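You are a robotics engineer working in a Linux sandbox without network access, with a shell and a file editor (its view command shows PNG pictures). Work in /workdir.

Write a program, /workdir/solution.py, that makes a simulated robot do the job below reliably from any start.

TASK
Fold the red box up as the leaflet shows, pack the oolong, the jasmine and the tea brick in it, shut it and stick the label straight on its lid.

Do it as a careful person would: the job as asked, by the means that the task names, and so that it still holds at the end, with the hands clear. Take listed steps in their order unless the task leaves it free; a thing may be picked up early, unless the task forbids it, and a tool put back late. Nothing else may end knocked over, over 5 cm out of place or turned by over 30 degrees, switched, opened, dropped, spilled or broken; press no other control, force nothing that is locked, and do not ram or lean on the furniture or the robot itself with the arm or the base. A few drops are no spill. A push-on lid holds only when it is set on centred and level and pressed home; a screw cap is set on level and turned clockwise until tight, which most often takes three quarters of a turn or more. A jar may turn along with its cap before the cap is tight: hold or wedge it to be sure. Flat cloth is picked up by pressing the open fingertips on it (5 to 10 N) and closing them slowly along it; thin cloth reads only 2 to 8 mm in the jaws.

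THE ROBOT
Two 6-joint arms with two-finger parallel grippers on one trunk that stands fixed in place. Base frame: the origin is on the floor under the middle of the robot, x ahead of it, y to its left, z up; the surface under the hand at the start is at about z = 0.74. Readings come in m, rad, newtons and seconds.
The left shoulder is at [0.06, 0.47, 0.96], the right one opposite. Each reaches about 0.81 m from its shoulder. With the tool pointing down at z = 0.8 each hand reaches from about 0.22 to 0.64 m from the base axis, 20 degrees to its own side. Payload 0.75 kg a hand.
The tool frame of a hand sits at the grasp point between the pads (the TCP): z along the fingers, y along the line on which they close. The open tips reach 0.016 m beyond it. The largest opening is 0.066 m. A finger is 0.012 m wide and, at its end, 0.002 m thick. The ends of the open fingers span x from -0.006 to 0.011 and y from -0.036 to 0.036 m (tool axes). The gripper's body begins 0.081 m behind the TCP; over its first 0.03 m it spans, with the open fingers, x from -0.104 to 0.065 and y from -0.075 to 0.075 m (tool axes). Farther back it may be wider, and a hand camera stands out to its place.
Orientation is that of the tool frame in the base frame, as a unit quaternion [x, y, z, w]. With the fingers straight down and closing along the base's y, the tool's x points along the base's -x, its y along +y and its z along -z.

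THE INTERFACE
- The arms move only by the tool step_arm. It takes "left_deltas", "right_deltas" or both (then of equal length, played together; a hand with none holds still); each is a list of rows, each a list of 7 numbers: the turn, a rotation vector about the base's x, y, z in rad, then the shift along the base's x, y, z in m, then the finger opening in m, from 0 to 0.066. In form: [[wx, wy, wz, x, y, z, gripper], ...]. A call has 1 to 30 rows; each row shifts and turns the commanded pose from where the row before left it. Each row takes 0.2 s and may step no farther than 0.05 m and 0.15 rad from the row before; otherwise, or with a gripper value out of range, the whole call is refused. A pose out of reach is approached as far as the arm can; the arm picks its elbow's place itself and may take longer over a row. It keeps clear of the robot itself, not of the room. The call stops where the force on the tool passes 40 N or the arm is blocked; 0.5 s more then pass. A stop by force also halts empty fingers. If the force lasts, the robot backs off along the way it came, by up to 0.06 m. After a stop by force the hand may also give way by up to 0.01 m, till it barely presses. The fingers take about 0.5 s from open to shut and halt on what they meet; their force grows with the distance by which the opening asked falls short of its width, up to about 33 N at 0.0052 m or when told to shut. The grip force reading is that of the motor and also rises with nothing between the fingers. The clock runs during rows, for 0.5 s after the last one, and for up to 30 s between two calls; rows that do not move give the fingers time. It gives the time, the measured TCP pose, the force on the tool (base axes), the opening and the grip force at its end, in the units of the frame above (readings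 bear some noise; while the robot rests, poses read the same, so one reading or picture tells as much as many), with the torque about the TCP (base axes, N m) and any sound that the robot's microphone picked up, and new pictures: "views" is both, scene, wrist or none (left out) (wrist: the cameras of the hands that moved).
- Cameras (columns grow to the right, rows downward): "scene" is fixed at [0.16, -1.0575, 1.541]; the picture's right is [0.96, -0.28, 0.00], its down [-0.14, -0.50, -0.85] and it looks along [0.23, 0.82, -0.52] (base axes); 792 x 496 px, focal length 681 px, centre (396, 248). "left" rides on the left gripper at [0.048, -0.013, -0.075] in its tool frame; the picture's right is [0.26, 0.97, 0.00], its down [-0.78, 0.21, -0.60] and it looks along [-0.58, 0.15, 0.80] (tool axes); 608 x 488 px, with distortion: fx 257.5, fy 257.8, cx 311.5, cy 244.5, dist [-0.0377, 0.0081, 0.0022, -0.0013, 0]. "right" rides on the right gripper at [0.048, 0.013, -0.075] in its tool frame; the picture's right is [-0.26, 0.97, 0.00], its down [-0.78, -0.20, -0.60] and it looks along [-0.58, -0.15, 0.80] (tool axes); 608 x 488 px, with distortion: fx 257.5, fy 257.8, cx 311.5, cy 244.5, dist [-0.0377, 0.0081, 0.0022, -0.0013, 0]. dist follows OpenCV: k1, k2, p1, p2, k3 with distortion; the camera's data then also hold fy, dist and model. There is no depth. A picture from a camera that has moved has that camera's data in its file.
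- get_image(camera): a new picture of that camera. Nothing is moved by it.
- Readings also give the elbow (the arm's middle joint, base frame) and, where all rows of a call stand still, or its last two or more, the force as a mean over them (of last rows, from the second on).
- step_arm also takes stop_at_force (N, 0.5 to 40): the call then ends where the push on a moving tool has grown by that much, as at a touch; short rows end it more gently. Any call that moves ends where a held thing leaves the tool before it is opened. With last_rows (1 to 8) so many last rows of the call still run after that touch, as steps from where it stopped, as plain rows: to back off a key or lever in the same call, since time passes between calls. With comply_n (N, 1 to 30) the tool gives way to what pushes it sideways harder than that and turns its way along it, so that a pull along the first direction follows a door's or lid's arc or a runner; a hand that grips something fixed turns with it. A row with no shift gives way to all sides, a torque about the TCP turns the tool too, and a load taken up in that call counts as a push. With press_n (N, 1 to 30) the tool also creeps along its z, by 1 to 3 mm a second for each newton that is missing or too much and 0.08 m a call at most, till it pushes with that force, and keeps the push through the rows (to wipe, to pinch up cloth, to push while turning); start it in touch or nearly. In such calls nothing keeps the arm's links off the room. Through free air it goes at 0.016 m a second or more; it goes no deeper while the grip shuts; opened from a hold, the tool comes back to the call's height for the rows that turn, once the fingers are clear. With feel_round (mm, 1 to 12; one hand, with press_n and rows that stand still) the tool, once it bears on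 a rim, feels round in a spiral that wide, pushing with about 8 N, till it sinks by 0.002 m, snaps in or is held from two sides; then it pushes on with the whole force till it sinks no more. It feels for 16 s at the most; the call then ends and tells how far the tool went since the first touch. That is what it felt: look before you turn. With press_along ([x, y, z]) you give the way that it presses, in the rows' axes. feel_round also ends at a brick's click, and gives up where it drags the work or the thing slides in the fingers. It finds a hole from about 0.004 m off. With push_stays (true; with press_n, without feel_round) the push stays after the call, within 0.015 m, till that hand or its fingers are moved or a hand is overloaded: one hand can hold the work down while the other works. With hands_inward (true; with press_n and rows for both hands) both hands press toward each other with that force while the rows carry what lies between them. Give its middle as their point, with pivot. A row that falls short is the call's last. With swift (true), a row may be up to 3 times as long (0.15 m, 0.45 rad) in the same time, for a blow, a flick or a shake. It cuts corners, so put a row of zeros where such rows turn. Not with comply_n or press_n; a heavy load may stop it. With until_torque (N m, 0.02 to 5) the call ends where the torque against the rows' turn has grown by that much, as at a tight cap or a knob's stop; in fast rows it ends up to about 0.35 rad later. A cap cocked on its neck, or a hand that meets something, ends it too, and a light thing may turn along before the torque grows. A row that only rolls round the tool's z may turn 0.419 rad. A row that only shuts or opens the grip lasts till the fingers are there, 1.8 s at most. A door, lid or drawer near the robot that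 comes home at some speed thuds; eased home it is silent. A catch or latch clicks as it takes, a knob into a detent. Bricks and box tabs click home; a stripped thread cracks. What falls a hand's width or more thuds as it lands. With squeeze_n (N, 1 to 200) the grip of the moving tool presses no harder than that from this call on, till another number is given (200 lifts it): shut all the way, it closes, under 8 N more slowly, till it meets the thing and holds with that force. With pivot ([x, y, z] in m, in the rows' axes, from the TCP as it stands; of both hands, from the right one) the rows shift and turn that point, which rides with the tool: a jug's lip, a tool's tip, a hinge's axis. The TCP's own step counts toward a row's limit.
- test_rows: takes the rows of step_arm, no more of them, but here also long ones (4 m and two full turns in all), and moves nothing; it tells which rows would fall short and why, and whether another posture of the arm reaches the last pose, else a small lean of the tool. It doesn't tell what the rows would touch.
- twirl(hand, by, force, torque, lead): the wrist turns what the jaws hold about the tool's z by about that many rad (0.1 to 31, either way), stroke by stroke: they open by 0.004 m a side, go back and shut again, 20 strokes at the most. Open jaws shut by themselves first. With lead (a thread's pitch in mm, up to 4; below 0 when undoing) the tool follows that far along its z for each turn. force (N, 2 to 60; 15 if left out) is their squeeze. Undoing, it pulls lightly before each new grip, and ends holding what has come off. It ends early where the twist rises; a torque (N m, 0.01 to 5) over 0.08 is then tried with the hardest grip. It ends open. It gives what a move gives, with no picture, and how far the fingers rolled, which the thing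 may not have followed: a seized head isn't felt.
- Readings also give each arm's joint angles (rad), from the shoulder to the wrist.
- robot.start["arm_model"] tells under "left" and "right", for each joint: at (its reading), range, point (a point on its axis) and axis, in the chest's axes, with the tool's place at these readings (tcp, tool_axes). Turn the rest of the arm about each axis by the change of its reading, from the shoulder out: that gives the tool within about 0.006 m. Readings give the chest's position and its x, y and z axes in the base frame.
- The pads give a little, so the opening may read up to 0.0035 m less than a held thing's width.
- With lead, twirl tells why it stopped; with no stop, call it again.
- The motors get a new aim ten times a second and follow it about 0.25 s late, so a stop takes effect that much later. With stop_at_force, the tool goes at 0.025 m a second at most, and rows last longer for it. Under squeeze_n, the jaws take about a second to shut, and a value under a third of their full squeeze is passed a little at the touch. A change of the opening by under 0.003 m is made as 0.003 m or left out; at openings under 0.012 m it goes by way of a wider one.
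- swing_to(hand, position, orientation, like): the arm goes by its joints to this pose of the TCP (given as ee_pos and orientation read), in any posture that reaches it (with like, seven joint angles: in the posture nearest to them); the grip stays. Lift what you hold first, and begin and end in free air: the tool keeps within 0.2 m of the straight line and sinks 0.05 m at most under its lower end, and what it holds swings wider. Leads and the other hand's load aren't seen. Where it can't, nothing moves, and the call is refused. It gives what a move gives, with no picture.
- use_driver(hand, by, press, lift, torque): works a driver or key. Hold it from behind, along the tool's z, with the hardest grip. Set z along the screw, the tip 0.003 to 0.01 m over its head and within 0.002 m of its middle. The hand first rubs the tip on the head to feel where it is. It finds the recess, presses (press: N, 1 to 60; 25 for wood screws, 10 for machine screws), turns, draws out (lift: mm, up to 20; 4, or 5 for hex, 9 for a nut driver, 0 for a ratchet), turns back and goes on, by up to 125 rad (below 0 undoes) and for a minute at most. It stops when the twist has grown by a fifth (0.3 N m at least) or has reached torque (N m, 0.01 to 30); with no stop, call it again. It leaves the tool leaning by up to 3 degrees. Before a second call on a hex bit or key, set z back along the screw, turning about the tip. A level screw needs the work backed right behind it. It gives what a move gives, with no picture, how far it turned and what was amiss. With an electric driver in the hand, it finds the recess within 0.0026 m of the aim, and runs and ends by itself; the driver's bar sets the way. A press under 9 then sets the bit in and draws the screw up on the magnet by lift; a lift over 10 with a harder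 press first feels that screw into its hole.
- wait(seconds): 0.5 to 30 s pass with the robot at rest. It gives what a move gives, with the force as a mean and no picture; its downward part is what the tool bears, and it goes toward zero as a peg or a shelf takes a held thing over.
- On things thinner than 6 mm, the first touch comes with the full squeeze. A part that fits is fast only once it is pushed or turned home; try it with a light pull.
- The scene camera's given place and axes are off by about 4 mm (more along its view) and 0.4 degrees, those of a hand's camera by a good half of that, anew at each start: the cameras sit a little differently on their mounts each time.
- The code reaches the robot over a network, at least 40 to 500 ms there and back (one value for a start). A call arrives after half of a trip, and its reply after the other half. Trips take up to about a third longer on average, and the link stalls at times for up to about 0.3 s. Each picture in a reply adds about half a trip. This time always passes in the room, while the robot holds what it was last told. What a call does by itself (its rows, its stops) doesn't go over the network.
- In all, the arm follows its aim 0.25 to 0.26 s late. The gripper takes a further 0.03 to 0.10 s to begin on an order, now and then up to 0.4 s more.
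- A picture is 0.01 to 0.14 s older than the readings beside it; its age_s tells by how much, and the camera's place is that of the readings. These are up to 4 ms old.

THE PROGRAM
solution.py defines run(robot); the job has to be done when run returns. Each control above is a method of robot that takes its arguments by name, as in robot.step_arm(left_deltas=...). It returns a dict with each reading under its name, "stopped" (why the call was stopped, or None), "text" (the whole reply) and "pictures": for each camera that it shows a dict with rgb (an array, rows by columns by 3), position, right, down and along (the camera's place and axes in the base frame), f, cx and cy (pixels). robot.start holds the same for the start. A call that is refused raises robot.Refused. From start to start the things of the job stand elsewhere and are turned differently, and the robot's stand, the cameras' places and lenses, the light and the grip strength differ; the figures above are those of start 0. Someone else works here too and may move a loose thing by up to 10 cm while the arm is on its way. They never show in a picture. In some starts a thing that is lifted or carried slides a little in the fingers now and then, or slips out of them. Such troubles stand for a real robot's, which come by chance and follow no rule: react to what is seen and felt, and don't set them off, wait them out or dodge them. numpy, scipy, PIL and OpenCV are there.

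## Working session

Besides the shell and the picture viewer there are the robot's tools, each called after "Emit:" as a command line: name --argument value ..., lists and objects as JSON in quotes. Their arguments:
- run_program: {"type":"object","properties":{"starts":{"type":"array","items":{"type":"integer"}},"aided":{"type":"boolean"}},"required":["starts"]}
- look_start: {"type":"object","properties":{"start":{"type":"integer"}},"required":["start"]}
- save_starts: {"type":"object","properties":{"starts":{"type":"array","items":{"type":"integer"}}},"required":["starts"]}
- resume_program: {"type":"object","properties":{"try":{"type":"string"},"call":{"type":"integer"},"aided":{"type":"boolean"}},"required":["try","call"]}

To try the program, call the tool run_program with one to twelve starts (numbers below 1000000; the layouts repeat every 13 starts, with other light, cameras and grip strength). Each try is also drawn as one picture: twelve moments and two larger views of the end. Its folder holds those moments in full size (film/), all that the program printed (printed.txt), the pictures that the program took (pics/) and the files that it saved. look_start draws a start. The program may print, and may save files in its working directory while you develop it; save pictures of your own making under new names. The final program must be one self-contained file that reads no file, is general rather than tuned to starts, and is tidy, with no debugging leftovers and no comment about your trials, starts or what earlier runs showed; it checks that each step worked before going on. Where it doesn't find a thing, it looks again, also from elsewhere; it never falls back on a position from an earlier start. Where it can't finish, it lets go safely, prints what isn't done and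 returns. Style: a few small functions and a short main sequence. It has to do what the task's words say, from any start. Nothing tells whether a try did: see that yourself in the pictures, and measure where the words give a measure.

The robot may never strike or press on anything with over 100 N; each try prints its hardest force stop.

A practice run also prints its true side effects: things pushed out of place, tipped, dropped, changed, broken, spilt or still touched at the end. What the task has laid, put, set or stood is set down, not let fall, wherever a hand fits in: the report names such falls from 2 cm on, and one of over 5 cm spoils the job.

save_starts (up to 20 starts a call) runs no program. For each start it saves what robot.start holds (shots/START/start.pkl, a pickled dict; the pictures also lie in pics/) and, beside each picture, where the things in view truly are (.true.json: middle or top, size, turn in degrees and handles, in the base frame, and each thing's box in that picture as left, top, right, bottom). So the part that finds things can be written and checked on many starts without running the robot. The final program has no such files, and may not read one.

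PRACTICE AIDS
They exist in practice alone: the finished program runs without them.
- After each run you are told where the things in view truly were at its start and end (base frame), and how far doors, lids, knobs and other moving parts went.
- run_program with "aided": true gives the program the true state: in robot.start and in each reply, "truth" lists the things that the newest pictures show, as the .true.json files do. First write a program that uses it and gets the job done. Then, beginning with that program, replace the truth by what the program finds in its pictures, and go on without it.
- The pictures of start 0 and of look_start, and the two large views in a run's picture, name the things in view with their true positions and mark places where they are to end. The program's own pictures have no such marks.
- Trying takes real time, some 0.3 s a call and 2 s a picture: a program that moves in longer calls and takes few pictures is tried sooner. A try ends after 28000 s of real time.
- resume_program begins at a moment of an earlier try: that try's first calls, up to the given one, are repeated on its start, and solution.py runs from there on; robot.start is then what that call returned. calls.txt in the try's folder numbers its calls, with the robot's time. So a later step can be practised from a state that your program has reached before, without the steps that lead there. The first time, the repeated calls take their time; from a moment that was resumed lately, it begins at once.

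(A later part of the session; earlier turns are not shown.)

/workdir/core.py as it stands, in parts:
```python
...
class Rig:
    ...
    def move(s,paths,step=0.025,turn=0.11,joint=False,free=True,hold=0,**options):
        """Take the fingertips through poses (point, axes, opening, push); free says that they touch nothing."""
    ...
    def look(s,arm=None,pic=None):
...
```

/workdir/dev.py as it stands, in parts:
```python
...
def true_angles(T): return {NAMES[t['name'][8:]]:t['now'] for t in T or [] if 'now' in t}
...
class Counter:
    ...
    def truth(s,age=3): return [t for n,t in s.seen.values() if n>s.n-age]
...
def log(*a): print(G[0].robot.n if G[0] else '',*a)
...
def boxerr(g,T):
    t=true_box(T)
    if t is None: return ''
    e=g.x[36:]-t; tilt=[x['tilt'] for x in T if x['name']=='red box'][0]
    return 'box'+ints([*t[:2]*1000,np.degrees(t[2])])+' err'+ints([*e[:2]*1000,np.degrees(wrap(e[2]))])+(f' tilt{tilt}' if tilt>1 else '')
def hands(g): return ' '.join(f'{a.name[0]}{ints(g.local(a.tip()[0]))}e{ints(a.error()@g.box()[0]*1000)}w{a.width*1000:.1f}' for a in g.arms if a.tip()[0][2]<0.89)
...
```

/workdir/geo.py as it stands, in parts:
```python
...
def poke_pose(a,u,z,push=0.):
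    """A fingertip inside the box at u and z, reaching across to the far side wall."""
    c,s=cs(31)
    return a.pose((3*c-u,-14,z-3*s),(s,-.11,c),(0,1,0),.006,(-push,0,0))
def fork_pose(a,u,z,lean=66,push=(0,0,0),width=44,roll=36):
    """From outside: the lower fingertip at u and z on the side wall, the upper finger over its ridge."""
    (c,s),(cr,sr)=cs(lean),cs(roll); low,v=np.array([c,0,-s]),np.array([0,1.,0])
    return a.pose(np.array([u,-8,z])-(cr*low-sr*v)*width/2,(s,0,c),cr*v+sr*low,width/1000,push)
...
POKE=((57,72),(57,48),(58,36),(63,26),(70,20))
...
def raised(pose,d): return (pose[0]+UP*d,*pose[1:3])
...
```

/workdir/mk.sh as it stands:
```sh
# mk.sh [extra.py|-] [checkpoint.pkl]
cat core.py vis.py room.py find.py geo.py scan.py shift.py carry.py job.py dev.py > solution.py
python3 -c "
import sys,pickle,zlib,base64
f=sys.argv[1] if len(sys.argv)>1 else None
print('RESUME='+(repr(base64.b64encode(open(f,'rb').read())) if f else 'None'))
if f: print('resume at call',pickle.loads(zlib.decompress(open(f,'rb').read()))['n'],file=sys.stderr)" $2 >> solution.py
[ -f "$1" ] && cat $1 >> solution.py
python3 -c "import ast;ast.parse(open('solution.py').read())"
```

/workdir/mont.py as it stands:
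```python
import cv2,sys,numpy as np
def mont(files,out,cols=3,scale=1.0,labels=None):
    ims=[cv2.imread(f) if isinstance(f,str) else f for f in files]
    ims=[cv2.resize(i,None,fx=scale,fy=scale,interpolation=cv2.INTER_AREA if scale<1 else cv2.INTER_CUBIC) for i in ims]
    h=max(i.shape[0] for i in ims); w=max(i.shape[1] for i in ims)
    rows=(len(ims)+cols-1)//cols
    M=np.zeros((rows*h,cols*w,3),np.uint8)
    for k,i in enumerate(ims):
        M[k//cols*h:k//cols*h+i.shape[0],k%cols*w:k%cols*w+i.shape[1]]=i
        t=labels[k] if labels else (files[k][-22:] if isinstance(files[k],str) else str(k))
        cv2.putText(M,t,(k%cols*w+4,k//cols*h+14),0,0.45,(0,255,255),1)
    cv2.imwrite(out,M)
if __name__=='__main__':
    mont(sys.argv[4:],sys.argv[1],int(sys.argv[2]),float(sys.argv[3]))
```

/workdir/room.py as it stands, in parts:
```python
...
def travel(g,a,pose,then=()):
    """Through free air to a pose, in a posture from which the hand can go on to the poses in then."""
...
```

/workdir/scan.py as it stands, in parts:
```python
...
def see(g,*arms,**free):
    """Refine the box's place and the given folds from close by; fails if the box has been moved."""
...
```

```bash
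cd /workdir && cat find.py scan.py shift.py
```

```text
# ---------------------------------------------------------------- finding things
SIZE={'oolong':(.046,.046,.036),'jasmine':(.046,.046,.036),'tea brick':(.076,.032,.022),'label':(.074,.046,.075)}
CELL=.005
def plan_grid(middle,half,cell):
    return np.stack(np.meshgrid(*[m+cell*np.arange(-round(h/cell),round(h/cell)+1) for m,h in zip(middle,half)],indexing='ij'),-1)
PLAN=plan_grid((.5,0),(.4,.7),CELL)
def plan_view(view,image,plan=PLAN,height=0.):
    """The image as it lies on a level over the table, seen from above, and where the view shows that level."""
    Q=(np.dstack([plan,np.full(plan.shape[:2],TABLE+height)])-view.p)@view.R; px=view.pix(Q)
    shown=(Q[...,2]>.04)&(px>2).all(2)&(px<[view.w-3,view.h-3]).all(2)&(sample(view.hidden,px)==0)
    return sample(image,px)*shown,shown.astype(np.float32)
def mosaic(views,shade,plan=PLAN,height=0.):
    """The mean of a shade over the views that show each place; steep views count most."""
    total,weight=0,1e-4
    for v in views:
        image,shown=plan_view(v,v.shades[shade],plan,height); rise=v.p[2]-TABLE-height
        steep=(rise**2/(rise**2+((plan-v.p[:2])**2).sum(2))).astype(np.float32)**2
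        total,weight=total+image*steep,weight+shown*steep
    return total/weight,weight
def ramp(x,lo,hi): return np.clip((x-lo)/(hi-lo),0,1).astype(np.float32)
def shade(view):
    """How far each pixel is red, green, yellow, pale or wooden, judged against the wood in the same picture."""
    light=np.log(view.im+6); r,g,b=np.moveaxis(light,2,0); lit=view.bright>42
    wooden=lit&(view.redness<.33)&(r>b+.1)&(r>g+.02)&(view.hidden==0)
    r,g,b=np.moveaxis(light-np.median(light[wooden] if wooden.any() else light[0],0),2,0)
    view.shades={'red':ramp(view.redness,.3,.5)*lit,'green':ramp(g-r,.2,.36)*ramp(g-b,-.3,-.15),'yellow':ramp(g-b,.2,.42)*ramp(g-r,.3,.2)*ramp(g-r,-.3,-.15),
                 'pale':ramp(b,.35,.62),'wood':ramp(np.abs(g-r),.12,.06)*ramp(np.abs(g-b),.2,.12)*ramp(np.abs(b),.7,.5)}
    view.shades['oolong']=np.maximum(view.shades['green'],.5*view.shades['pale'])
    view.shades['jasmine']=np.maximum(view.shades['yellow'],.5*view.shades['pale'])
def stamp(outlines,cell,n):
    """Outlines drawn into a square of cells around their origin."""
    m=np.zeros((2*n+1,2*n+1),np.uint8)
    for C in outlines: cv2.fillPoly(m,[np.round((C/cell+n)[:,::-1]*8).astype(np.int32)],255,shift=3)
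    return m.astype(np.float32)/255
def slide(image,kernel): return cv2.filter2D(image,-1,kernel/kernel.sum(),borderType=cv2.BORDER_CONSTANT)
def turned(points,yaw): return np.asarray(points)@rz(yaw)[:2,:2].T
def oblong(u0,u1,half): return np.array([(u0,-half),(u1,-half),(u1,half),(u0,half)])
def best_of(scores,plan):
    """The highest score with its place and turn, from a picture of scores for each turn."""
    yaw=max(scores,key=lambda k:scores[k].max())
    return scores[yaw].max(),np.r_[plan.reshape(-1,2)[scores[yaw].argmax()],yaw]
def spot_blank(views):
    red,weight=mosaic(views,'red'); votes=(2*red-1)*np.minimum(weight*5,1)
    return best_of({yaw:slide(votes,stamp([turned(C,yaw) for C in CORNERS.values()],CELL,55)) for yaw in np.radians(range(-180,180,5))},PLAN)
def spot(views,name,plan,allowed=1.,yaws=range(0,180,10)):
    """Where the top of a thing stands out most from what lies around it."""
    l,w,h=SIZE[name]; cell=plan[1,0,0]-plan[0,0,0]; n=int(.06/cell); rim=.008
    image,weight=mosaic(views,name if l==w else 'pale',plan,h); shown=np.minimum(weight*8,1)
    def contrast(top,inner,outer):
        inside=stamp([top],cell,n); ring=stamp([outer],cell,n)-stamp([inner],cell,n)
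        return slide(image*shown,inside)-slide(image*shown,ring)/(slide(shown,ring)+.05)
    if l==w:
        disc=np.array([cs(a) for a in range(0,360,15)])*l/2; middle=plan.mean((0,1))
        smear=np.mean([(v.p[:2]-middle)*h/(v.p[2]-TABLE) for v in views],0) if len(views)<3 else np.zeros(2)
        def outline(disc): return cv2.convexHull(np.vstack([disc,disc+smear]).astype(np.float32))[:,0]
        return best_of({0.:contrast(disc,outline(disc),outline(disc*(1+2*rim/l)))*allowed},plan)
    red=mosaic(views,'red',plan,h)[0]*shown; scores={}; end=l/2-.008*(name=='tea brick')
    for yaw in np.radians(yaws):
        top=turned(oblong(-end,end,w/2),yaw)
        scores[yaw]=contrast(top,top,turned(oblong(-end-rim,end+rim,w/2+rim),yaw))*allowed
        if end<l/2: scores[yaw]*=.75+.25*slide(red,stamp([turned(oblong(k*end,k*l/2,w/2),yaw) for k in (1,-1)],cell,n))
    return best_of(scores,plan)
def spot_closely(views,name,place,reach=.02):
    """The same on a fine grid around a place."""
    if reach>.02: place=spot(views,name,plan_grid(place[:2],(reach+.05,)*2,.003))[1]
    plan=plan_grid(place[:2],(.07,.07),.001)
    return spot(views,name,plan,np.abs(plan-place[:2]).max(2)<.02,np.degrees(place[2])+np.arange(-12,13,1.5))
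def map_table(views):
    """The table's near edge, its free top and the foot of the leaflet."""
    wood,red,pale=(mosaic(views,name)[0] for name in ('wood','red','pale')); y=PLAN[0,:,1]
    edge=PLAN[np.argmax(np.median(np.maximum(wood,red)[:,np.abs(y)<.4],1)>.5),0,0]
    sheet=cv2.morphologyEx(((pale>.55)&(PLAN[...,0]>edge+.2)&(np.abs(y)<.4)).astype(np.uint8),cv2.MORPH_OPEN,np.ones((1,9)))
    count,parts,stats,_=cv2.connectedComponentsWithStats(sheet); foot=np.zeros((0,2))
    if count>1:
        sheet=parts==1+stats[1:,cv2.CC_STAT_AREA].argmax(); columns=np.flatnonzero(sheet.any(0))
        foot=PLAN[sheet.argmax(0)[columns],columns]
    top=cv2.morphologyEx((np.maximum(wood,red)>.5).astype(np.uint8),cv2.MORPH_CLOSE,np.ones((17,17)))
    return edge,(top>0)&(PLAN[...,0]>edge)&(np.abs(y)<.62),foot
# ---------------------------------------------------------------- looking round
LOOKOUTS=((.42,.14,.98,.35,.1,0),(.44,.36,.98,.35,0,0),(.27,.42,.98,-.1,0,0))
FURTHER=((.3,.2,1.,0,.2,1.),(.5,.25,1.02,.5,0,1.),(.35,.52,1.,.2,0,-.8))
CLOSE_LOOKS=((-.1,.14,.92,0,.1,.3),(-.04,.13,.87,.2,.5,1.5),(-.15,.13,.87,.6,.1,.5),(0,.15,.87,-.3,.4,1.3),(-.06,.2,.87,.1,.9,2.2))
TOP=plan_grid((.5,0),(.32,.6),.004)
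def block(place,lo,hi): return grid(lo,hi,.015)@rz(place[2]).T+[place[0],place[1],TABLE]
def note(g,name,place):
    """Remember where a thing stands, also as something to keep clear of."""
    g.things[name]=place; l,w,h=SIZE[name]
    g.fixed[name]=block(place,(-l/2,-w/2,h if name=='label' else h/2),(l/2,w/2,h))
    if name=='label': g.fixed['feeder']=block(place,(-.06,0,.03),(.06,.12,.08))
def tour(g,stations):
    views=[]
    for station in stations:
        g.move({a:gaze_pose(a,*station) for a in g.arms},step=.045,joint=True)
        views+=[g.look(a) for a in g.arms]
    return views+[g.look()]
def refresh(g,views):
    for v in views: v.p,v.R=g.camera(v,g.x)
    return views
def find_blank(g):
    """Find the flat box, and tune the arms' and cameras' places by its outline. Returns the views taken."""
    views=[g.look(a,g.robot.start['pictures'][a.name]) for a in g.arms]
    for v in views: g.fit_fingers(v)
    for stations in (LOOKOUTS,FURTHER):
        views+=tour(g,stations); score,box=spot_blank(refresh(g,views))
        if score>.4: break
    else: raise Failed('no flat red box is in sight')
    g.x[36:]=box; g.P[36:,36:]=np.diag([.012,.012,.06])**2
    for v in views[::-1]: g.track(v)
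    x,y=np.clip(centred(g.x[36:])[:2],(.37,-.04),(.45,.06))
    for dx,dy,*rest in CLOSE_LOOKS:
        g.move({a:gaze_pose(a,x+dx,a.side*y+dy,*rest) for a in g.arms},step=.04,joint=True)
        pair=[g.look(a) for a in g.arms]; views+=pair
        if g.match(pair,g.x[36:],{})<.6: fit(g,pair)
        else:
            for v in pair: g.track(v)
    return refresh(g,views)
def apart(g,name,plan):
    """Where in a plan the thing may be: clear of the others."""
    allowed=np.ones(plan.shape[:2],bool)
    for other,points in g.fixed.items():
        if other!=name and (other,name)!=('feeder','label'):
            allowed&=KDTree(points[:,:2]).query(plan,distance_upper_bound=.02)[0]>.012+.006*(other=='leaflet')
    return allowed
def find_thing(g,views,name):
    score,place=spot(views,name,TOP,apart(g,name,TOP))
    if score<(.55 if name=='label' else .33): return False
    place=spot_closely(views,name,place)[1]
    if name=='label':
        wood=mosaic(views,'wood',place[:2]+turned(grid((-.03,-.09),(.03,.09),.06),place[2]).reshape(3,-1,2))[0]
        place[2]+=np.pi*(wood[:,0].mean()<wood[:,-1].mean())
    note(g,name,place)
    return True
def survey(g):
    views=find_blank(g); g.edge,g.free,foot=map_table(views)
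    if len(foot): g.fixed['leaflet']=np.vstack([np.c_[foot[::3]+(back,0),np.full(len(foot[::3]),TABLE+z)] for back,z in [(z*.3,z) for z in np.arange(0,.3,.02)]+[(b,0) for b in np.arange(.1,.3,.02)]])
    for stations in ((),FURTHER):
        if stations: views+=tour(g,stations)
        missing=[name for name in ('label','oolong','tea brick','jasmine') if name not in g.things and not find_thing(g,views,name)]
        if not missing: break
    else: raise Failed('not found: '+', '.join(missing))
    g.goal=work_place(g); rest(g,*g.arms)
def rest(g,*arms):
    for a in arms:
        R=rz(g.goal[2]); back,camera=(R@(d*(-a.side,1,1)) for d in att(-20,4,-10))
        travel(g,a,(np.r_[g.goal[:2],TABLE]+R@(-a.side*.205,-.06,.16),frame(-back,camera),OPEN))
def fit(g,views,**free):
    """Fit the box and the given folds to the views, searching farther afield if it is not where it was."""
    score,box,ang=g.search(views,g.x[36:],free,.016)
    if score<.5:
        around=sorted(g.x[36:]+grid((-.11,-.11,-.4),(.11,.11,.4),.03)[::9],key=lambda b:-g.match(views,b,g.ang))
        found=max((g.search(views,b,free,.016) for b in around[:3]),key=lambda r:r[0])
        if found[0]>score+.1: score,box,ang=found
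    g.x[36:]=box; g.ang.update(ang); g.loosen(.004,.03)
    for v in views: g.track(v,{n:4 for n in free})
    return score
def locate(g,*arms,**free): return fit(g,[g.look(a) for a in arms or g.arms],**free)
def see(g,*arms,**free):
    """Refine the box's place and the given folds from close by; fails if the box has been moved."""
    views=[g.look(a) for a in arms]
    if g.match(views,g.x[36:],g.ang)<.55:
        was=g.x[36:38].copy(); fit(g,views,**free)
        if np.linalg.norm(g.x[36:38]-was)>.02: raise Failed('the box has moved')
    else:
        for v in views: g.track(v,free)
    return g.match(refresh(g,views),g.x[36:],g.ang)
# ---------------------------------------------------------------- sliding the box
PIVOT=np.array([0,.04])
OUTLINE=np.vstack(list(CORNERS.values()))-PIVOT
WORK_ZONE=np.vstack([grid((-.345,-.065),(.345,.065),.02),grid((-.28,-.135),(.28,.145),.02),grid((-.14,.14),(.14,.25),.02)])
def centred(box): return np.r_[box[:2]+turned(PIVOT,box[2]),box[2]]
def footprint(state): return state[:2]+turned(OUTLINE,state[2])
def room_map(g):
    """How far each place on the table is from what must not be pushed."""
    points=np.vstack([p[:,:2] for name,p in g.fixed.items() if name not in SIZE])
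    return np.minimum(KDTree(points).query(PLAN)[0],PLAN[...,0]-.16).astype(np.float32)
def clearance(room,states): return sample(room,(np.array([footprint(s) for s in states])-PLAN[0,0])[...,::-1]/CELL).min(1)
def work_place(g,margin=.08):
    """Where both hands reach all of the box, with its front on the table and room for the lid and the hands."""
    room=room_map(g); feeder=g.fixed['feeder']
    def cost(box):
        x,y,_=box; beside=np.abs(feeder[np.abs(feeder[:,0]-x)<.08,1]-y).min(initial=1)
        return (abs(x-.368)+abs(y-.032-.5*(x-.368))+10*max(0,g.edge+margin-x)+2*max(0,.33-beside)
                +10*max(0,.015-clearance(room,[centred(box)])[0]))
    return min(grid((.345,.02,-1.645),(.42,.056,-1.645),.005),key=cost)
def between(a,b): return np.linspace(a,b,int(np.linalg.norm(b[:2]-a[:2])/.012+abs(b[2]-a[2])/.1)+2)
def slide_plan(g):
    """Places of the blank's middle, with its turn, by way of which it gets to the work place untouched."""
    room=room_map(g); start,goal=centred(g.x[36:]),centred(g.goal); short=wrap(goal[2]-start[2])
    want=min(.02,*clearance(room,[start,goal]))-.002; plans=[]
    for turn in (short,short-2*np.pi*np.sign(short))[:1+(abs(short)>1.5)]:
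        end=np.r_[goal[:2],start[2]+turn]; plans.append([start,end])
        for via in grid((max(.38,g.edge+.09),-.04),(.47,.1),.02):
            plans+=[[start,*(np.r_[via,start[2]+f*turn] for f in shares),end] for shares in ((0,),(.25,),(.5,),(.75,),(1,),(0,1),(.2,.8))]
    def cost(knots):
        legs=np.abs(np.diff(knots,axis=0)); states=np.vstack([between(*leg) for leg in zip(knots,knots[1:])])
        return legs[:,:2].sum()+.1*np.ceil(legs[:,2]+.01).sum()+30*max(0,want-clearance(room,states).min())
    return min(plans,key=cost)
def lean_for(a,track): return np.interp(max(np.linalg.norm(homeward(a,xy)) for xy in track),(.5,.6,.68),(12,22,40))
def hover(g,tracks,z,grip):
    for a,track in tracks.items():
        lean=lean_for(a,track)
        travel(g,a,finger_pose(a,track[0],z+.07,lean,grip),[finger_pose(a,xy,z,lean) for xy in track])
def pull(g,tracks,z,grip):
    """Press the fingertips lightly on something of height z and take it along, each hand on its own track."""
    def pose(a,xy,lift,push=(0,0,0)): return finger_pose(a,xy,z+lift,lean_for(a,tracks[a]),grip,push)
    press=dict(free=False,press_n=3,press_along=[0,0,-1])
    g.move({a:pose(a,track[0],.009) for a,track in tracks.items()},step=.015)
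    g.move({a:pose(a,track[0],.005) for a,track in tracks.items()},hold=3,**press)
    end={a:a.tip()[0][:2]+track[-1]-track[0] for a,track in tracks.items()}
    g.move({a:[pose(a,q,.005,np.r_[1.2*unit(q-p+1e-9),0]) for p,q in zip(track,track[1:])] for a,track in tracks.items()},step=.03,**press)
    for _ in range(4):
        short={a:end[a]-a.tip()[0][:2] for a in tracks}
        if max(map(np.linalg.norm,short.values())) < .004: break
        g.move({a:pose(a,a.tip(a.aim)[0][:2]+np.clip(short[a],-.01,.01),.005,a.push) for a in tracks},**press)
    g.move({a:pose(a,a.tip()[0],.005) for a in tracks},free=False)
    g.move({a:pose(a,a.tip()[0],.06) for a in tracks},free=False,step=.012)
    for a in tracks: a.swing(a.solve(*pose(a,a.tip()[0],.1)[:2]))
def slide_blank(g,start,end):
    """One stroke with a fingertip of each hand on either side of the blank's middle."""
    states=between(start,end); middle=(start+end)/2; near=np.clip(.47-max(start[0],end[0]),-.035,0)
    tracks={a:[s[:2]+turned((near,.09*a.side),s[2]-middle[2]) for s in states] for a in g.arms}
    hover(g,tracks,.002,.004); locate(g)
    if np.linalg.norm(centred(g.x[36:])[:2]-start[:2])>.015: return
    pull(g,tracks,.002,.004)
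    g.x[36:]=*(end[:2]-turned(PIVOT,end[2])),wrap(end[2]); rest(g,*g.arms); locate(g)
def misplaced(g,shift,turn):
    off=g.x[36:]-g.goal
    return np.linalg.norm(off[:2])>shift or abs(wrap(off[2]))>np.radians(turn)
def make_way(g):
    """Put aside the tea that stands where the box slides or the hands work; returns the way for the box."""
    for _ in range(4):
        knots=slide_plan(g)
        swept=np.vstack([footprint(s) for leg in zip(knots,knots[1:]) for s in between(*leg)])
        if not clear_away(g,np.vstack([swept,g.goal[:2]+turned(WORK_ZONE,g.goal[2])])): return knots
        rest(g,*g.arms); locate(g)
    raise Failed('the tea cannot be got out of the way')
def place_blank(g):
    for stroke in range(9):
        start,end=make_way(g)[:2]
        if not misplaced(g,.008+.001*stroke,3+.3*stroke): return
        slide_blank(g,start,start+(end-start)/np.ceil(abs(end[2]-start[2])+.01))
    raise Failed('the blank does not slide to where the hands can fold it')
```

```bash
cd /workdir && cat carry.py dev.py ed.py off.py chk.py
```

```text
# ---------------------------------------------------------------- carrying the tea
def hand_for(g,name): return g.left if g.things[name][1]>-.15 else g.right
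def grip_height(name): return .008 if name=='tea brick' else .022
def nearest(points,others): return KDTree(np.asarray(others)[:,:2]).query(np.asarray(points)[:,:2])[0]
def look_again(g,name,views,reach):
    """Find a thing near where it was; returns how far off it is, or None if it is not to be seen."""
    old=g.things[name]; plan=plan_grid(old[:2],(reach+.05,)*2,.003)
    score,place=spot(views,name,plan,apart(g,name,plan)&(np.abs(plan-old[:2]).max(2)<reach))
    if score<(.6 if name=='label' else .5 if name=='tea brick' else .27): return None
    place=spot_closely(views,name,place)[1]; place[2]=old[2]+wrap(2*(place[2]-old[2]))/2
    note(g,name,place)
    return np.linalg.norm(place[:2]-old[:2])
def seek(g,a,name):
    """Look for a thing from above its last place, then all over the table."""
    x=g.things[name]; xy=x[:2]+homeward(a,x)[:2]*max(0,1-.5/np.linalg.norm(homeward(a,x))); views=[]
    for d in (-.04,.04):
        travel(g,a,finger_pose(a,xy+(0,d),.22,12,OPEN)); views.append(g.look(a))
    if look_again(g,name,views,.14) is not None: return
    for b in g.arms: travel(g,b,gaze_pose(b,*LOOKOUTS[0]))
    for stations in (LOOKOUTS,FURTHER):
        views+=tour(g,stations)
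        if find_thing(g,views,name): return
    raise Failed(f'the {name} is not to be found')
def carry_poses(g,name,to,toward,bearing,lean):
    """From over the thing to where it is set down; into the box by way of its side."""
    start=g.things[name]; z=grip_height(name); a=hand_for(g,name); inside=np.abs(g.local(np.r_[to[:2],0])[:2]).max()<80
    via=g.at(-.16e3*a.side,-35) if inside else to
    crowd=np.vstack([p for n,p in g.fixed.items() if n!=name])
    lift=.014 if nearest(np.linspace(start[:2],via[:2],20),crowd).min()>.055 else .046
    way=[(start,.055,toward,OPEN),(start,0,toward,OPEN),(start,lift,toward,0),(via,lift,bearing,0)]
    way+=[(via,.067,bearing,0),(to,.067,bearing,0),(to,CARD-.001,bearing,0)] if inside else [(to,-.001,bearing,0)]
    return [held_pose(xy,z+up,b,grip,lean) for xy,up,b,grip in way]
def choose_grasp(g,name,to,bearings,leans):
    """The best margin for carrying a thing, and the bearings and lean of the hand that give it."""
    a=hand_for(g,name); points=np.vstack([box_points(g,g.ang),*(p for n,p in g.fixed.items() if n!=name)])
    towards=g.things[name][2]+np.radians(range(0,360,180 if name=='tea brick' else 20))
    def margin(poses): return min(merit(a,poses,points),25)
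    grasps=sorted(((margin(carry_poses(g,name,to,t,t,lean)[:2]),t,lean) for t in towards for lean in leans),reverse=True)[:8]
    options=[(min(m,margin(carry_poses(g,name,to,t,b,lean)))+.2*m-abs(wrap(b-t)),(t,b,lean)) for m,t,lean in grasps for b in bearings]
    return max(options)
def carry(g,name,to,grasp):
    """Take a thing up and set it down at to. Returns False if it has moved or slipped, having found it anew."""
    a=hand_for(g,name); poses=carry_poses(g,name,to,*grasp); turn=g.things[name][2]
    travel(g,a,poses[0],poses[1:]); off=look_again(g,name,[g.look(a)],.05)
    if off is None: seek(g,a,name)
    if off is None or off>.02 or (name=='tea brick' and abs(g.things[name][2]-turn)>.3): return False
    poses=carry_poses(g,name,to,grasp[0]+(g.things[name][2]-turn)*(name=='tea brick'),*grasp[1:])
    try:
        g.move({a:poses[:2]},step=.012); g.settle(a)
        g.move({a:opened(poses[1],0)},free=False,hold=4,squeeze_n=25); a.load=.045
        for way,step in ((poses[2:3],.012),(poses[3:-1],.02),(poses[-1:],.01)):
            if not .017<a.width<.051: raise Failed(f'the {name} is not in the hand')
            g.move({a:way},free=False,step=step); g.things[name]=np.r_[a.tip()[0][:2],0]
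    except Failed:
        back_off(g,a); seek(g,a,name)
        return False
    loose=opened(poses[-1],a.width+.008); a.load=0
    g.move({a:loose},free=False,hold=2,squeeze_n=200); g.move({a:raised(loose,.06)},step=.015)
    note(g,name,np.r_[to[:2],grasp[1]]); g.move({a:opened(raised(loose,.075),OPEN)})
    if look_again(g,name,[g.look(a)],.03) is None: seek(g,a,name)
    return True
def back_off(g,a):
    """Stop pushing, let go and rise straight up."""
    p,R=a.tip(); a.load=0
    g.move({a:(p,R,min(a.width+.02,OPEN))},free=False,hold=3,squeeze_n=200)
    for up in (UP*.07-R[:,2]*.03,UP*.07,-R[:,2]*.07):
        if a.solve(p+up,R) is not None: return g.move({a:(p+up,R)},free=False,step=.015)
def parking(g,name,zone):
    """The nearest bare place within easy reach, out of the zone and away from all else."""
    a=hand_for(g,name); places=PLAN[::2,::2][cv2.erode(g.free.astype(np.uint8),np.ones((19,19)))[::2,::2]>0]
    reach=np.linalg.norm(places-(.06,.47*a.side),axis=1); crowd=np.vstack([p for n,p in g.fixed.items() if n!=name])
    margin=np.minimum.reduce([.14-np.abs(reach-.38),nearest(places,zone)-.022-np.hypot(*SIZE[name][:2])/2,nearest(places,crowd)-.06])
    if margin.max()<0: raise Failed(f'there is no room to put the {name} aside')
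    return places[(np.linalg.norm(places-g.things[name][:2],axis=1)-20*np.minimum(margin,.02)).argmin()]
def fetch(g,name,zone):
    """Make a thing easier to grasp: move its neighbour away, or else draw it nearer under the fingertips."""
    a=hand_for(g,name); x=g.things[name]; track=[x[:2]+unit(homeward(a,x))[:2]*d for d in np.arange(0,.13,.012)]
    for other in SLOTS:
        if other!=name and not packed(g,other) and nearest(track,g.fixed[other]).min()<.06: return park(g,other,np.vstack([zone,track]),False)
    hover(g,{a:track},SIZE[name][2],.016); pull(g,{a:track},SIZE[name][2],.016)
    note(g,name,np.r_[track[-1],x[2]]); seek(g,a,name)
def park(g,name,zone,may_fetch=True):
    for _ in range(6):
        to=parking(g,name,zone); margin,grasp=choose_grasp(g,name,to,np.radians((60,90,120,240,270,300) if name=='tea brick' else range(0,360,45)),(0,20,35))
        if margin<2 and may_fetch: fetch(g,name,zone)
        elif carry(g,name,to,grasp): return
    raise Failed(f'the {name} cannot be put aside')
def clear_away(g,zone):
    """Put aside what stands in the zone; says whether anything did."""
    names=[name for name in SLOTS if nearest(g.fixed[name],zone).min()<.02]
    for name in sorted(names,key=lambda name:g.things[name][0]):
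        if nearest(g.fixed[name],zone).min()<.02: park(g,name,zone)
    return bool(names)
def packed(g,name):
    u,v,_=g.local(np.r_[g.things[name][:2],0])
    return abs(u)<60 and abs(v)<30
def pack(g,name):
    zone=g.x[36:38]+turned(grid((-.2,-.1),(.2,.1),.02),g.x[38])
    for _ in range(6):
        rest(g,*g.arms); locate(g,lid=5)
        if packed(g,name): return
        to=g.at(*SLOTS[name]); margin,grasp=choose_grasp(g,name,to,[g.x[38]-np.pi/2],(20,28))
        if margin<2: park(g,name,zone)
        elif carry(g,name,to,grasp) and packed(g,name): return
    raise Failed(f'the {name} does not go into the box')
def pack_tea(g):
    for name in SLOTS: pack(g,name)
    rest(g,*g.arms); locate(g,lid=5)
# ================================================================ development hooks
import traceback,sys
NAMES={'front wall':'front','back wall':'back','lid':'lid','tuck flap':'tuck'}
for _w,_k in (('left','L'),('right','R')):
    NAMES.update({f'{_w} front ear':'fear'+_k,f'{_w} back ear':'bear'+_k,f'{_w} outer wall':'outer'+_k,f'{_w} wall top':'top'+_k,f'{_w} inner wall':'inner'+_k,f'{_w} lid wing':'wing'+_k})
def true_angles(T): return {NAMES[t['name'][8:]]:t['now'] for t in T or [] if 'now' in t}
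def true_box(T):
    b=[t for t in T or [] if t['name']=='red box']
    return np.array([*b[0]['centre'][:2],np.radians(b[0]['yaw'])]) if b else None
def overlay(g,view):
    im=view.rgb[...,::-1].copy(); Rb,tb=g.box(); view.p,view.R=g.camera(view,g.x); Q=(model_points(g.ang)[0]@Rb.T+tb-view.p)@view.R
    for p,z in zip(view.pix(Q),Q[:,2]):
        if z>0.01 and np.abs(p).max()<5000: cv2.circle(im,tuple(np.round(p).astype(int).tolist()),0,(255,255,0),-1)
    return im
class Counter:
    def __init__(s,robot): s._r=robot; s.n=0; s.start=robot.start; s.Refused=robot.Refused; s.seen={}; s.last=None
    def truth(s,age=3): return [t for n,t in s.seen.values() if n>s.n-age]
    def __getattr__(s,k):
        f=getattr(s._r,k)
        def call(**a):
            s.n+=1; r=f(**a); s.last=r
            if k=='get_image': s.seen.update({t['name']:(s.n,t) for t in r.get('truth') or []})
            if r.get('stopped'): log('STOPPED',r['stopped'][:110])
            for l in r['text'].split('\n'):
                if 'heard' in l: log('SOUND',l)
            return r
        return call
G=[None]; LOUD=[0]
def log(*a): print(G[0].robot.n if G[0] else '',*a)
def ints(x): return '('+' '.join(f'{v:.0f}' for v in x)+')'
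def boxerr(g,T):
    t=true_box(T)
    if t is None: return ''
    e=g.x[36:]-t; tilt=[x['tilt'] for x in T if x['name']=='red box'][0]
    return 'box'+ints([*t[:2]*1000,np.degrees(t[2])])+' err'+ints([*e[:2]*1000,np.degrees(wrap(e[2]))])+(f' tilt{tilt}' if tilt>1 else '')
def hands(g): return ' '.join(f'{a.name[0]}{ints(g.local(a.tip()[0]))}e{ints(a.error()@g.box()[0]*1000)}w{a.width*1000:.1f}' for a in g.arms if a.tip()[0][2]<0.89)
def mark(g,tag,*arms):
    for a in arms: cv2.imwrite(f'm{g.robot.n:04d}{a.name[0]}_{tag.replace(" ","")}.jpg',g.look(a).rgb[...,::-1])
    T=g.robot.truth(len(arms)); A=true_angles(T); lab=[t for t in T if t['name']=='label' and tag.startswith('label')]
    log(' *',tag,*[f'{k}={x:.0f}' for k,x in sorted(A.items()) if abs(x)>2 and abs(x-90)>2.5],boxerr(g,T),hands(g),*[ints([*g.local(np.array(t['centre'])),t['yaw'],t['tilt']]) for t in lab])
def hook(name,after=None,before=None,where=None):
    where=globals() if where is None else where; old=where[name]
    def new(*a,**k):
        if before: before(*a,**k)
        try: r=old(*a,**k)
        except Failed as e:
            if not getattr(e,'told',0): log('FAILED in',name,':',e,hands(G[0])); e.told=1
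            raise
        if after: after(r,*a,**k)
        return r
    where[name]=new
def _fit(score,g,views,**free):
    T=g.robot.truth(len(views)); A=true_angles(T)
    log(f'  fit {score:.2f}',*[f'{k}={g.ang.get(k,0):.0f}/{A.get(k,np.nan):.0f}' for k in free],boxerr(g,T),*[f'!{k}={g.ang.get(k,0):.0f}/{x:.0f}' for k,x in A.items() if k not in free and abs(x-g.ang.get(k,0))>9])
    cv2.imwrite(f'o{g.robot.n:04d}.jpg',np.hstack([overlay(g,v) for v in views]))
def _see(r,g,*arms,**free):
    T=g.robot.truth(len(arms)); A=true_angles(T); t=true_box(T)
    bad=t is not None and (np.abs((g.x[36:38]-t[:2])-getattr(g,'off',0)).max()>.004 or abs(wrap(g.x[38]-t[2]))>.04)
    if bad or r<.7 or any(abs(g.ang.get(k,0)-A[k])>7 for k in free if k in A): log(f'  see {r:.2f}',*[a.name[0] for a in arms],*[f'{k}={g.ang.get(k,0):.0f}/{A.get(k,np.nan):.0f}' for k in free],boxerr(g,T))
def _off(score,g,views,**free):
    t=true_box(g.robot.truth(len(views)))
    if t is not None: g.off=g.x[36:38]-t[:2]
def _again(r,g,name,views,reach):
    t=g.robot.seen.get(name); x=g.things[name]
    log('  look',name,r if r is None else round(r*1000),ints([*x[:2]*1000,np.degrees(x[2])]),t and ints([*(x[:2]-t[1]['centre'][:2])*1000,t[1]['centre'][2]*1000,t[1]['yaw'],t[1]['tilt']]))
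hook('fit',_off); hook('fit',_fit); hook('see',_see); hook('look_again',_again)
hook('survey',lambda r,g:log('goal',ints([*g.goal[:2]*1000]),'edge',round(g.edge,3),*[n[0]+ints([*x[:2]*1000,np.degrees(x[2])]) for n,x in g.things.items()]))
hook('choose_grasp',lambda r,g,name,to,*k:log(' grasp',name,ints(to[:2]*1000),round(r[0]),ints([*np.degrees(r[1][:2]),r[1][2]])))
hook('slide_blank',before=lambda g,a,b:log(' slide',*[ints([*s[:2]*1000,np.degrees(s[2])]) for s in (a,b)]))
for _n in 'lever_up lift_wall turn_wall fold_ear_pair centre_box raise_side fork_side latch_side push_flaps crease_lid tuck_in take_label fetch seek back_off'.split():
    hook(_n,before=lambda g,*a,_n=_n:log(' >',_n,*[getattr(x,'name',x) for x in a if isinstance(x,(Arm,int,str))]))
for _n in 'pinch travel fold_side carry'.split(): hook(_n)
_move=Rig.move
def _loud(s,paths,*a,**k):
    try: _move(s,paths,*a,**k)
    except Failed as e:
        if not getattr(e,'told',0): log('FAILED in move from',sys._getframe(2).f_code.co_name,':',str(e)[:90],hands(s)); e.told=1
        raise
    if LOUD[0]: log('    ',*[f"{a.name[0]} F{ints(a.force@s.box()[0])} g{s.robot.last[a.name+'_finger_force']}" for a in paths],hands(s))
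Rig.move=_loud
def ckpt(g,name,step=0):
    d=dict(n=g.robot.n,step=step,rig={k:v for k,v in g.__dict__.items() if k not in('robot','reply','left','right','arms')},arms=[{k:v for k,v in a.__dict__.items() if k!='rig'} for a in g.arms])
    d['rig']['fixed']={k:v.astype(np.float16 if k=='leaflet' else np.float32) for k,v in g.fixed.items()}
    import zlib; open(f'ck_{name}.pkl','wb').write(zlib.compress(pickle.dumps(d)))
def begin(robot):
    g=G[0]=Rig.__new__(Rig); robot=Counter(robot)
    if not RESUME: g.__init__(robot); return g,0
    import zlib,base64; d=pickle.loads(zlib.decompress(base64.b64decode(RESUME))); g.__dict__.update(d['rig']); g.robot=robot; g.reply=robot.start; robot.n=d['n']
    g.fixed={k:v.astype(float) for k,v in g.fixed.items()}; g.left,g.right=g.arms=tuple(Arm.__new__(Arm) for _ in range(2))
    for a,s in zip(g.arms,d['arms']): a.__dict__.update(s); a.rig=g
    return g,d['step']
def steps(g,first,last=99):
    try:
        for k,(what,step) in enumerate(STEPS):
            if first<=k<last: log('STEP',k,what); ckpt(g,k,k); globals()[step.__name__](g)
        ckpt(g,'end',last); log('DONE')
    except Exception as e:
        log('GAVE UP',repr(e)[:200],[f'{f.name}:{f.lineno}' for f in traceback.extract_tb(e.__traceback__) if f.name not in('new','steps','<lambda>')][-4:])
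    for a in (*g.arms,None): cv2.imwrite(f'z{a.name[0] if a else "s"}.jpg',overlay(g,g.look(a)))
    T=g.robot.truth(3); log('END',*[f'{k}={x:.0f}' for k,x in sorted(true_angles(T).items())],boxerr(g,T))
    t=true_box(T)
    if t is not None: log('END',*[x['name'][:5]+ints([*turned(x['centre'][:2]-t[:2],-t[2])*1000,x['centre'][2]*1000-740,(x['yaw']-np.degrees(t[2])+180)%360-180,x['tilt']]) for _,x in g.robot.seen.values() if x['name'] in SIZE])
LAST=99
def run(robot): steps(*begin(robot),LAST)
SNAP=[0]
def snap(g,tag):
    v=g.look(); cv2.imwrite(f's{g.robot.n:04d}_{tag}.jpg',v.rgb[60:400,180:620,::-1]); T=g.robot.truth(1); A=true_angles(T)
    log(' #',tag,*[f'{k}={x:.0f}' for k,x in sorted(A.items()) if abs(x)>2 and k[:3] in('out','top','inn','fro','bac','lid')],boxerr(g,T),hands(g))
_move2=Rig.move
def _snapping(s,*a,**k):
    _move2(s,*a,**k)
    if SNAP[0]: snap(s,sys._getframe(1).f_code.co_name)
Rig.move=_snapping
def trial(f):
    def run(robot):
        g,k=begin(robot)
        try: f(g,*g.arms)
        except Exception as e: log('GAVE UP',repr(e)[:150],[f'{f.name}:{f.lineno}' for f in traceback.extract_tb(e.__traceback__) if f.name not in('new','<lambda>','_loud','_snapping')][-3:])
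        steps(g,99)
    return run
def sub(f,a,b,n=1):
    s=open(f).read(); assert s.count(a)>=1,(f,a); assert n==0 or s.count(a)==n,(f,a,s.count(a)); open(f,'w').write(s.replace(a,b))
def put(f,name,new):
    """Replace a top-level function (up to the next top-level statement)."""
    import re
    s=open(f).read(); i=s.index('def '+name+'('); m=re.search(r'\n(?=\S)',s[i:]); j=i+m.end() if m else len(s)
    open(f,'w').write(s[:i]+new.lstrip('\n')+s[j:])
for _f in 'core vis room find geo scan shift carry job'.split(): exec(open(f'/workdir/{_f}.py').read())
_d=open('/workdir/dev.py').read(); exec(_d[:_d.index('class Counter')])
def ints(x): return '('+' '.join(f'{v:.0f}' for v in x)+')'
class Fake:
    start={s+k:v for s in('left','right') for k,v in(('_joint angles',[.9,.2,0,1.3,0,1.6,.9]),('_gripper_width',.066),('_wrist_force',[0,0,0]))}
def load(k):
    d=pickle.load(open(f'/workdir/sv/{k}.pkl','rb')); g=Rig(Fake); V=[]
    for v in d['views']:
        a={'left':g.left,'right':g.right}.get(v['name'])
        if a: a.q,a.width=v['q'],v['width']
        V.append(g.look(a,v['pic']))
    return g,V,d['truth']
def ready(k):
    g,V,T=load(k); g.x,g.P=pickle.load(open(f'/workdir/sv/c{k}.pkl','rb')); refresh(g,V); return g,V,T
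def topview(im): return np.ascontiguousarray(im[::-1,::-1])
def thaw(f):
    import zlib; d=pickle.loads(zlib.decompress(open(f,'rb').read())); g=Rig(Fake); g.__dict__.update(d['rig']); g.fixed={k:v.astype(float) for k,v in g.fixed.items()}
    for a,s in zip(g.arms,d['arms']): a.__dict__.update(s)
    return g
exec(open('/workdir/off.py').read())
def rig(cx=.373,cy=.029,yaw=-93.4,**ang):
    g=Rig(Fake); g.x[36:]=cx,cy,np.radians(yaw); g.ang=dict(ang); g.goal=np.array([.373,.029,-1.63]); return g
```

```bash
cd /workdir && cat > e.py <<'EOF'
def st(g,tag):
    g.look(g.left); T=g.robot.truth(1); A=true_angles(T)
    log(tag,*[f'{A.get(k,np.nan):.0f}' for k in ('outerR','topR','innerR')],boxerr(g,T).split(' err')[0],hands(g),'g',g.robot.last.get('left_finger_force',''),'clk',g.clicks)
@trial
def run(g,L,R):
    a,b=R,L; way=[poke_pose(b,*k) for k in POKE]
    travel(g,b,raised(way[0],.03),way); see(g,b); g.move({b:way},free=False,step=.007); st(g,'bent')
    w0=b.width
    for u in range(72,96,2):
        g.move({b:poke_pose(b,u,16)},free=False,step=.002); st(g,f'u{u}')
        if w0-b.width>.0005 or g.clicks: break
    for down in (8,11,14,17,20):
        if g.clicks: break
        g.move({a:fork_pose(a,94,18,push=(-1,0,-down))},free=False,step=.002,hold=2); st(g,f'down{down}')
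    for k in (4,8,14):
        g.move({b:poke_pose(b,u-k,16)},free=False,step=.002); st(g,f'back{k}')
EOF
sh mk.sh e.py runs/064_start28/ck_fork.pkl; ls runs | tail -5
```

```text
063_start33
064_start28
065_start28
066_start28
067_start28resume at call 361
```

Emit:
resume_program --try "runs/064_start28" --call 361 --aided true

```text
start 28: the program ran to its end; ended at 839 s after 27 calls; force stops 0; side effects: gift box right roll is still touched; gift box right inner is still touched; gift box front is still touched; gift box right dust is still touched; picture: runs/068_start28/film.png
truly, at the start (base frame, m): red box middle [0.394, 0.049, 0.741], turned -100.0 degrees; oolong middle [0.266, 0.235, 0.758], turned 122.0 degrees; red box inside top [0.398, 0.048, 0.743], turned -100.0 degrees; jasmine middle [0.618, 0.382, 0.758], turned 112.0 degrees; tea brick middle [0.508, 0.286, 0.751], turned 75.0 degrees; label middle [0.549, -0.314, 0.815], turned -105.0 degrees; red box right outer wall middle [0.374, -0.069, 0.741], turned to -0.0 degrees (shut 90.0, open 0.0); red box right front ear middle [0.3, -0.049, 0.741], turned to -0.0 degrees (shut 90.0, open 0.0); red box right wall top middle [0.369, -0.097, 0.741], turned to -0.0 degrees (shut 90.0, open 0.0); red box right inner wall middle [0.364, -0.125, 0.741], turned to 0.0 degrees (shut 90.0, open 0.0); red box left inner wall middle [0.424, 0.222, 0.741], turned to 0.0 degrees (shut 90.0, open 0.0); red box right back ear middle [0.449, -0.075, 0.741], turned to 0.0 degrees (shut 90.0, open 0.0); red box front wall middle [0.318, 0.062, 0.741], turned to 0.0 degrees (shut 90.0, open 0.0); red box left wall top middle [0.419, 0.194, 0.741], turned to -0.0 degrees (shut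 90.0, open 0.0); red box left outer wall middle [0.414, 0.166, 0.741], turned to -0.0 degrees (shut 90.0, open 0.0); red box left front ear middle [0.338, 0.172, 0.741], turned to -0.0 degrees (shut 90.0, open 0.0)
truly, at the end (base frame, m): red box middle [0.366, 0.043, 0.742], turned -102.0 degrees; oolong middle [0.322, 0.454, 0.758], turned 117.0 degrees; red box inside top [0.37, 0.042, 0.743], turned -102.0 degrees; jasmine middle [0.618, 0.382, 0.758], turned 112.0 degrees; tea brick middle [0.516, 0.422, 0.751], turned 59.0 degrees; label middle [0.549, -0.314, 0.815], turned -105.0 degrees; red box right wall top middle [0.347, -0.046, 0.793], turned to 82.3 degrees (shut 90.0, open 0.0); red box right outer wall middle [0.346, -0.049, 0.767], turned to 89.5 degrees (shut 90.0, open 0.0); red box right inner wall middle [0.348, -0.042, 0.769], turned to 96.8 degrees (shut 90.0, open 0.0); red box right front ear middle [0.317, -0.039, 0.767], turned to 89.4 degrees (shut 90.0, open 0.0); red box right back ear middle [0.376, -0.052, 0.767], turned to 89.4 degrees (shut 90.0, open 0.0); red box right lid wing middle [0.4, -0.067, 0.843], turned to -2.1 degrees (shut 90.0, open 0.0); red box front wall middle [0.314, 0.054, 0.767], turned to 87.7 degrees (shut 90.0, open 0.0); red box back wall middle [0.417, 0.032, 0.767], turned to 87.5 degrees (shut 90.0, open 0.0); red box lid middle [0.42, 0.031, 0.842], turned to 0.1 degrees (shut 90.0, open 0.0); red box left front ear middle [0.354, 0.134, 0.767], turned to 98.5 degrees (shut 90.0, open 0.0)
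truly, parts that move: red box right outer wall turns from 90 (shut) to 0 (open) degrees: -0 at the start, -0 to 90.6 on the way, 89.5 at the end; red box right front ear turns from 90 (shut) to 0 (open) degrees: -0 at the start, -0 to 93 on the way, 89.4 at the end; red box right wall top turns from 90 (shut) to 0 (open) degrees: -0 at the start, -0 to 82.3 on the way, 82.3 at the end; red box right inner wall turns from 90 (shut) to 0 (open) degrees: 0 at the start, 0 to 130.1 on the way, 96.8 at the end; red box left inner wall turns from 90 (shut) to 0 (open) degrees: 0 at the start, 0 to 0 on the way, 0 at the end; red box right back ear turns from 90 (shut) to 0 (open) degrees: 0 at the start, 0 to 93 on the way, 89.4 at the end; red box front wall turns from 90 (shut) to 0 (open) degrees: 0 at the start, 0 to 87.8 on the way, 87.7 at the end; red box left wall top turns from 90 (shut) to 0 (open) degrees: -0 at the start, -0 to -0 on the way, -0 at the end
363   see 0.94 l box(364 41 -96) err(2 -5 2)
365 bent 90 37 129 box(364 41 -96) l(65 -9 22)e(-3 5 4)w6.4 r(85 6 41)e(-2 2 2)w46.1 g  clk 0
367 u72 90 49 124 box(365 41 -97) l(68 -9 20)e(-1 5 5)w6.4 r(86 5 39)e(-1 1 0)w46.4 g  clk 0
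369 u74 90 53 122 box(366 40 -97) l(70 -8 19)e(-2 6 4)w6.7 r(86 5 39)e(-1 1 0)w46.1 g  clk 0
371 u76 90 58 120 box(366 40 -98) l(71 -9 18)e(-3 5 3)w6.7 r(86 5 38)e(-1 0 -1)w46.1 g  clk 0
373 u78 90 61 119 box(367 40 -98) l(73 -8 18)e(-2 6 3)w6.4 r(86 5 38)e(-1 0 -1)w46.1 g  clk 0
375 u80 90 62 118 box(370 38 -100) l(74 -9 17)e(-3 5 3)w6.1 r(86 6 38)e(-0 1 -1)w46.4 g  clk 0
377 u82 90 63 117 box(370 37 -100) l(75 -9 16)e(-5 5 2)w5.8 r(87 6 37)e(-0 1 -1)w46.7 g  clk 0
378 SOUND heard: click
379 down8 90 82 99 box(371 37 -101) l(75 -9 15)e(-5 5 0)w6.1 r(87 6 35)e(0 1 1)w47.0 g  clk 1
381 back4 90 82 98 box(371 37 -101) l(74 -8 14)e(-2 6 0)w6.7 r(86 6 35)e(-0 1 1)w47.0 g  clk 1
383 back8 90 82 97 box(369 39 -102) l(71 -11 14)e(-0 3 0)w7.0 r(84 3 35)e(-2 -2 1)w46.7 g  clk 1
385 back14 89 82 97 box(366 42 -102) l(67 -15 14)e(2 -1 -1)w7.5 r(82 -1 35)e(-5 -6 1)w46.4 g  clk 1
385 DONE
388 END back=88 bearR=89 fearL=98 fearR=89 front=88 innerR=97 lid=0 outerR=90 topR=82 wingR=-2 box(366 43 -102) err(-0 -7 8)
388 END oolon(-393 -128 18 -141 0) jasmi(-384 176 18 -146 0) tea b(-402 68 11 161 0) label(311 253 75 -3 0)
```

```bash
cd /workdir && ls runs/068_start28 runs/068_start28/pics | head -60; grep -h "side effects\|still touched" -r runs/06[3-7]*/ --include=*.txt | head; python3 mont.py v/a.png 2 1 runs/068_start28/zl.jpg runs/068_start28/zr.jpg
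```

```text
runs/068_start28:
calls.txt
ck_end.pkl
film
film.png
pics
printed.txt
solution.py
zl.jpg
zr.jpg
zs.jpg

runs/068_start28/pics:
416_left.json
416_left.png
418_left.json
418_left.png
420_left.json
420_left.png
422_left.json
422_left.png
424_left.json
424_left.png
426_left.json
426_left.png
428_left.json
428_left.png
430_left.json
430_left.png
432_left.json
432_left.png
434_left.json
434_left.png
436_left.json
436_left.png
438_left.json
438_left.png
439_left.json
439_left.png
440_right.json
440_right.png
441_scene.json
441_scene.png
```

View /workdir/v/a.png

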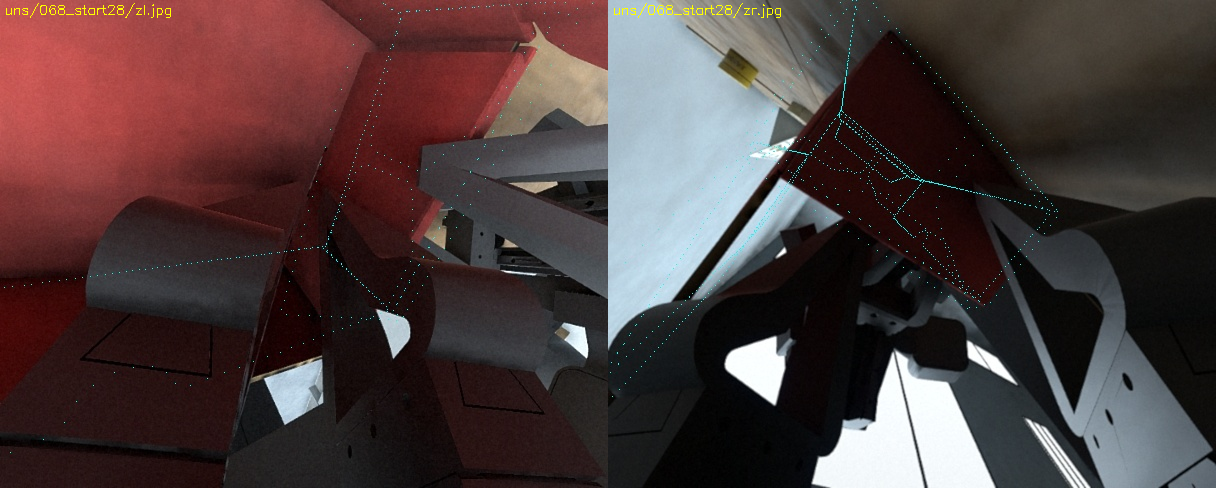

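```bash
cd /workdir && ls runs/068_start28/film; python3 -c "
import cv2,glob
for f in sorted(glob.glob('runs/068_start28/film/*'))[-3:]: print(f,cv2.imread(f).shape if cv2.imread(f) is not None else None)
im=cv2.imread('runs/068_start28/film.png'); print(im.shape)
h,w=im.shape[:2]; cv2.imwrite('v/a.png',im[int(h*.58):])"
```

```text
00_801s.png
01_801s.png
02_801s.png
03_838s.png
04_838s.png
05_838s.png
06_838s.png
07_838s.png
08_838s.png
09_839s.png
10_839s.png
11_839s.png
runs/068_start28/film/09_839s.png (400, 640, 3)
runs/068_start28/film/10_839s.png (400, 640, 3)
runs/068_start28/film/11_839s.png (400, 640, 3)
(1000, 1280, 3)
```

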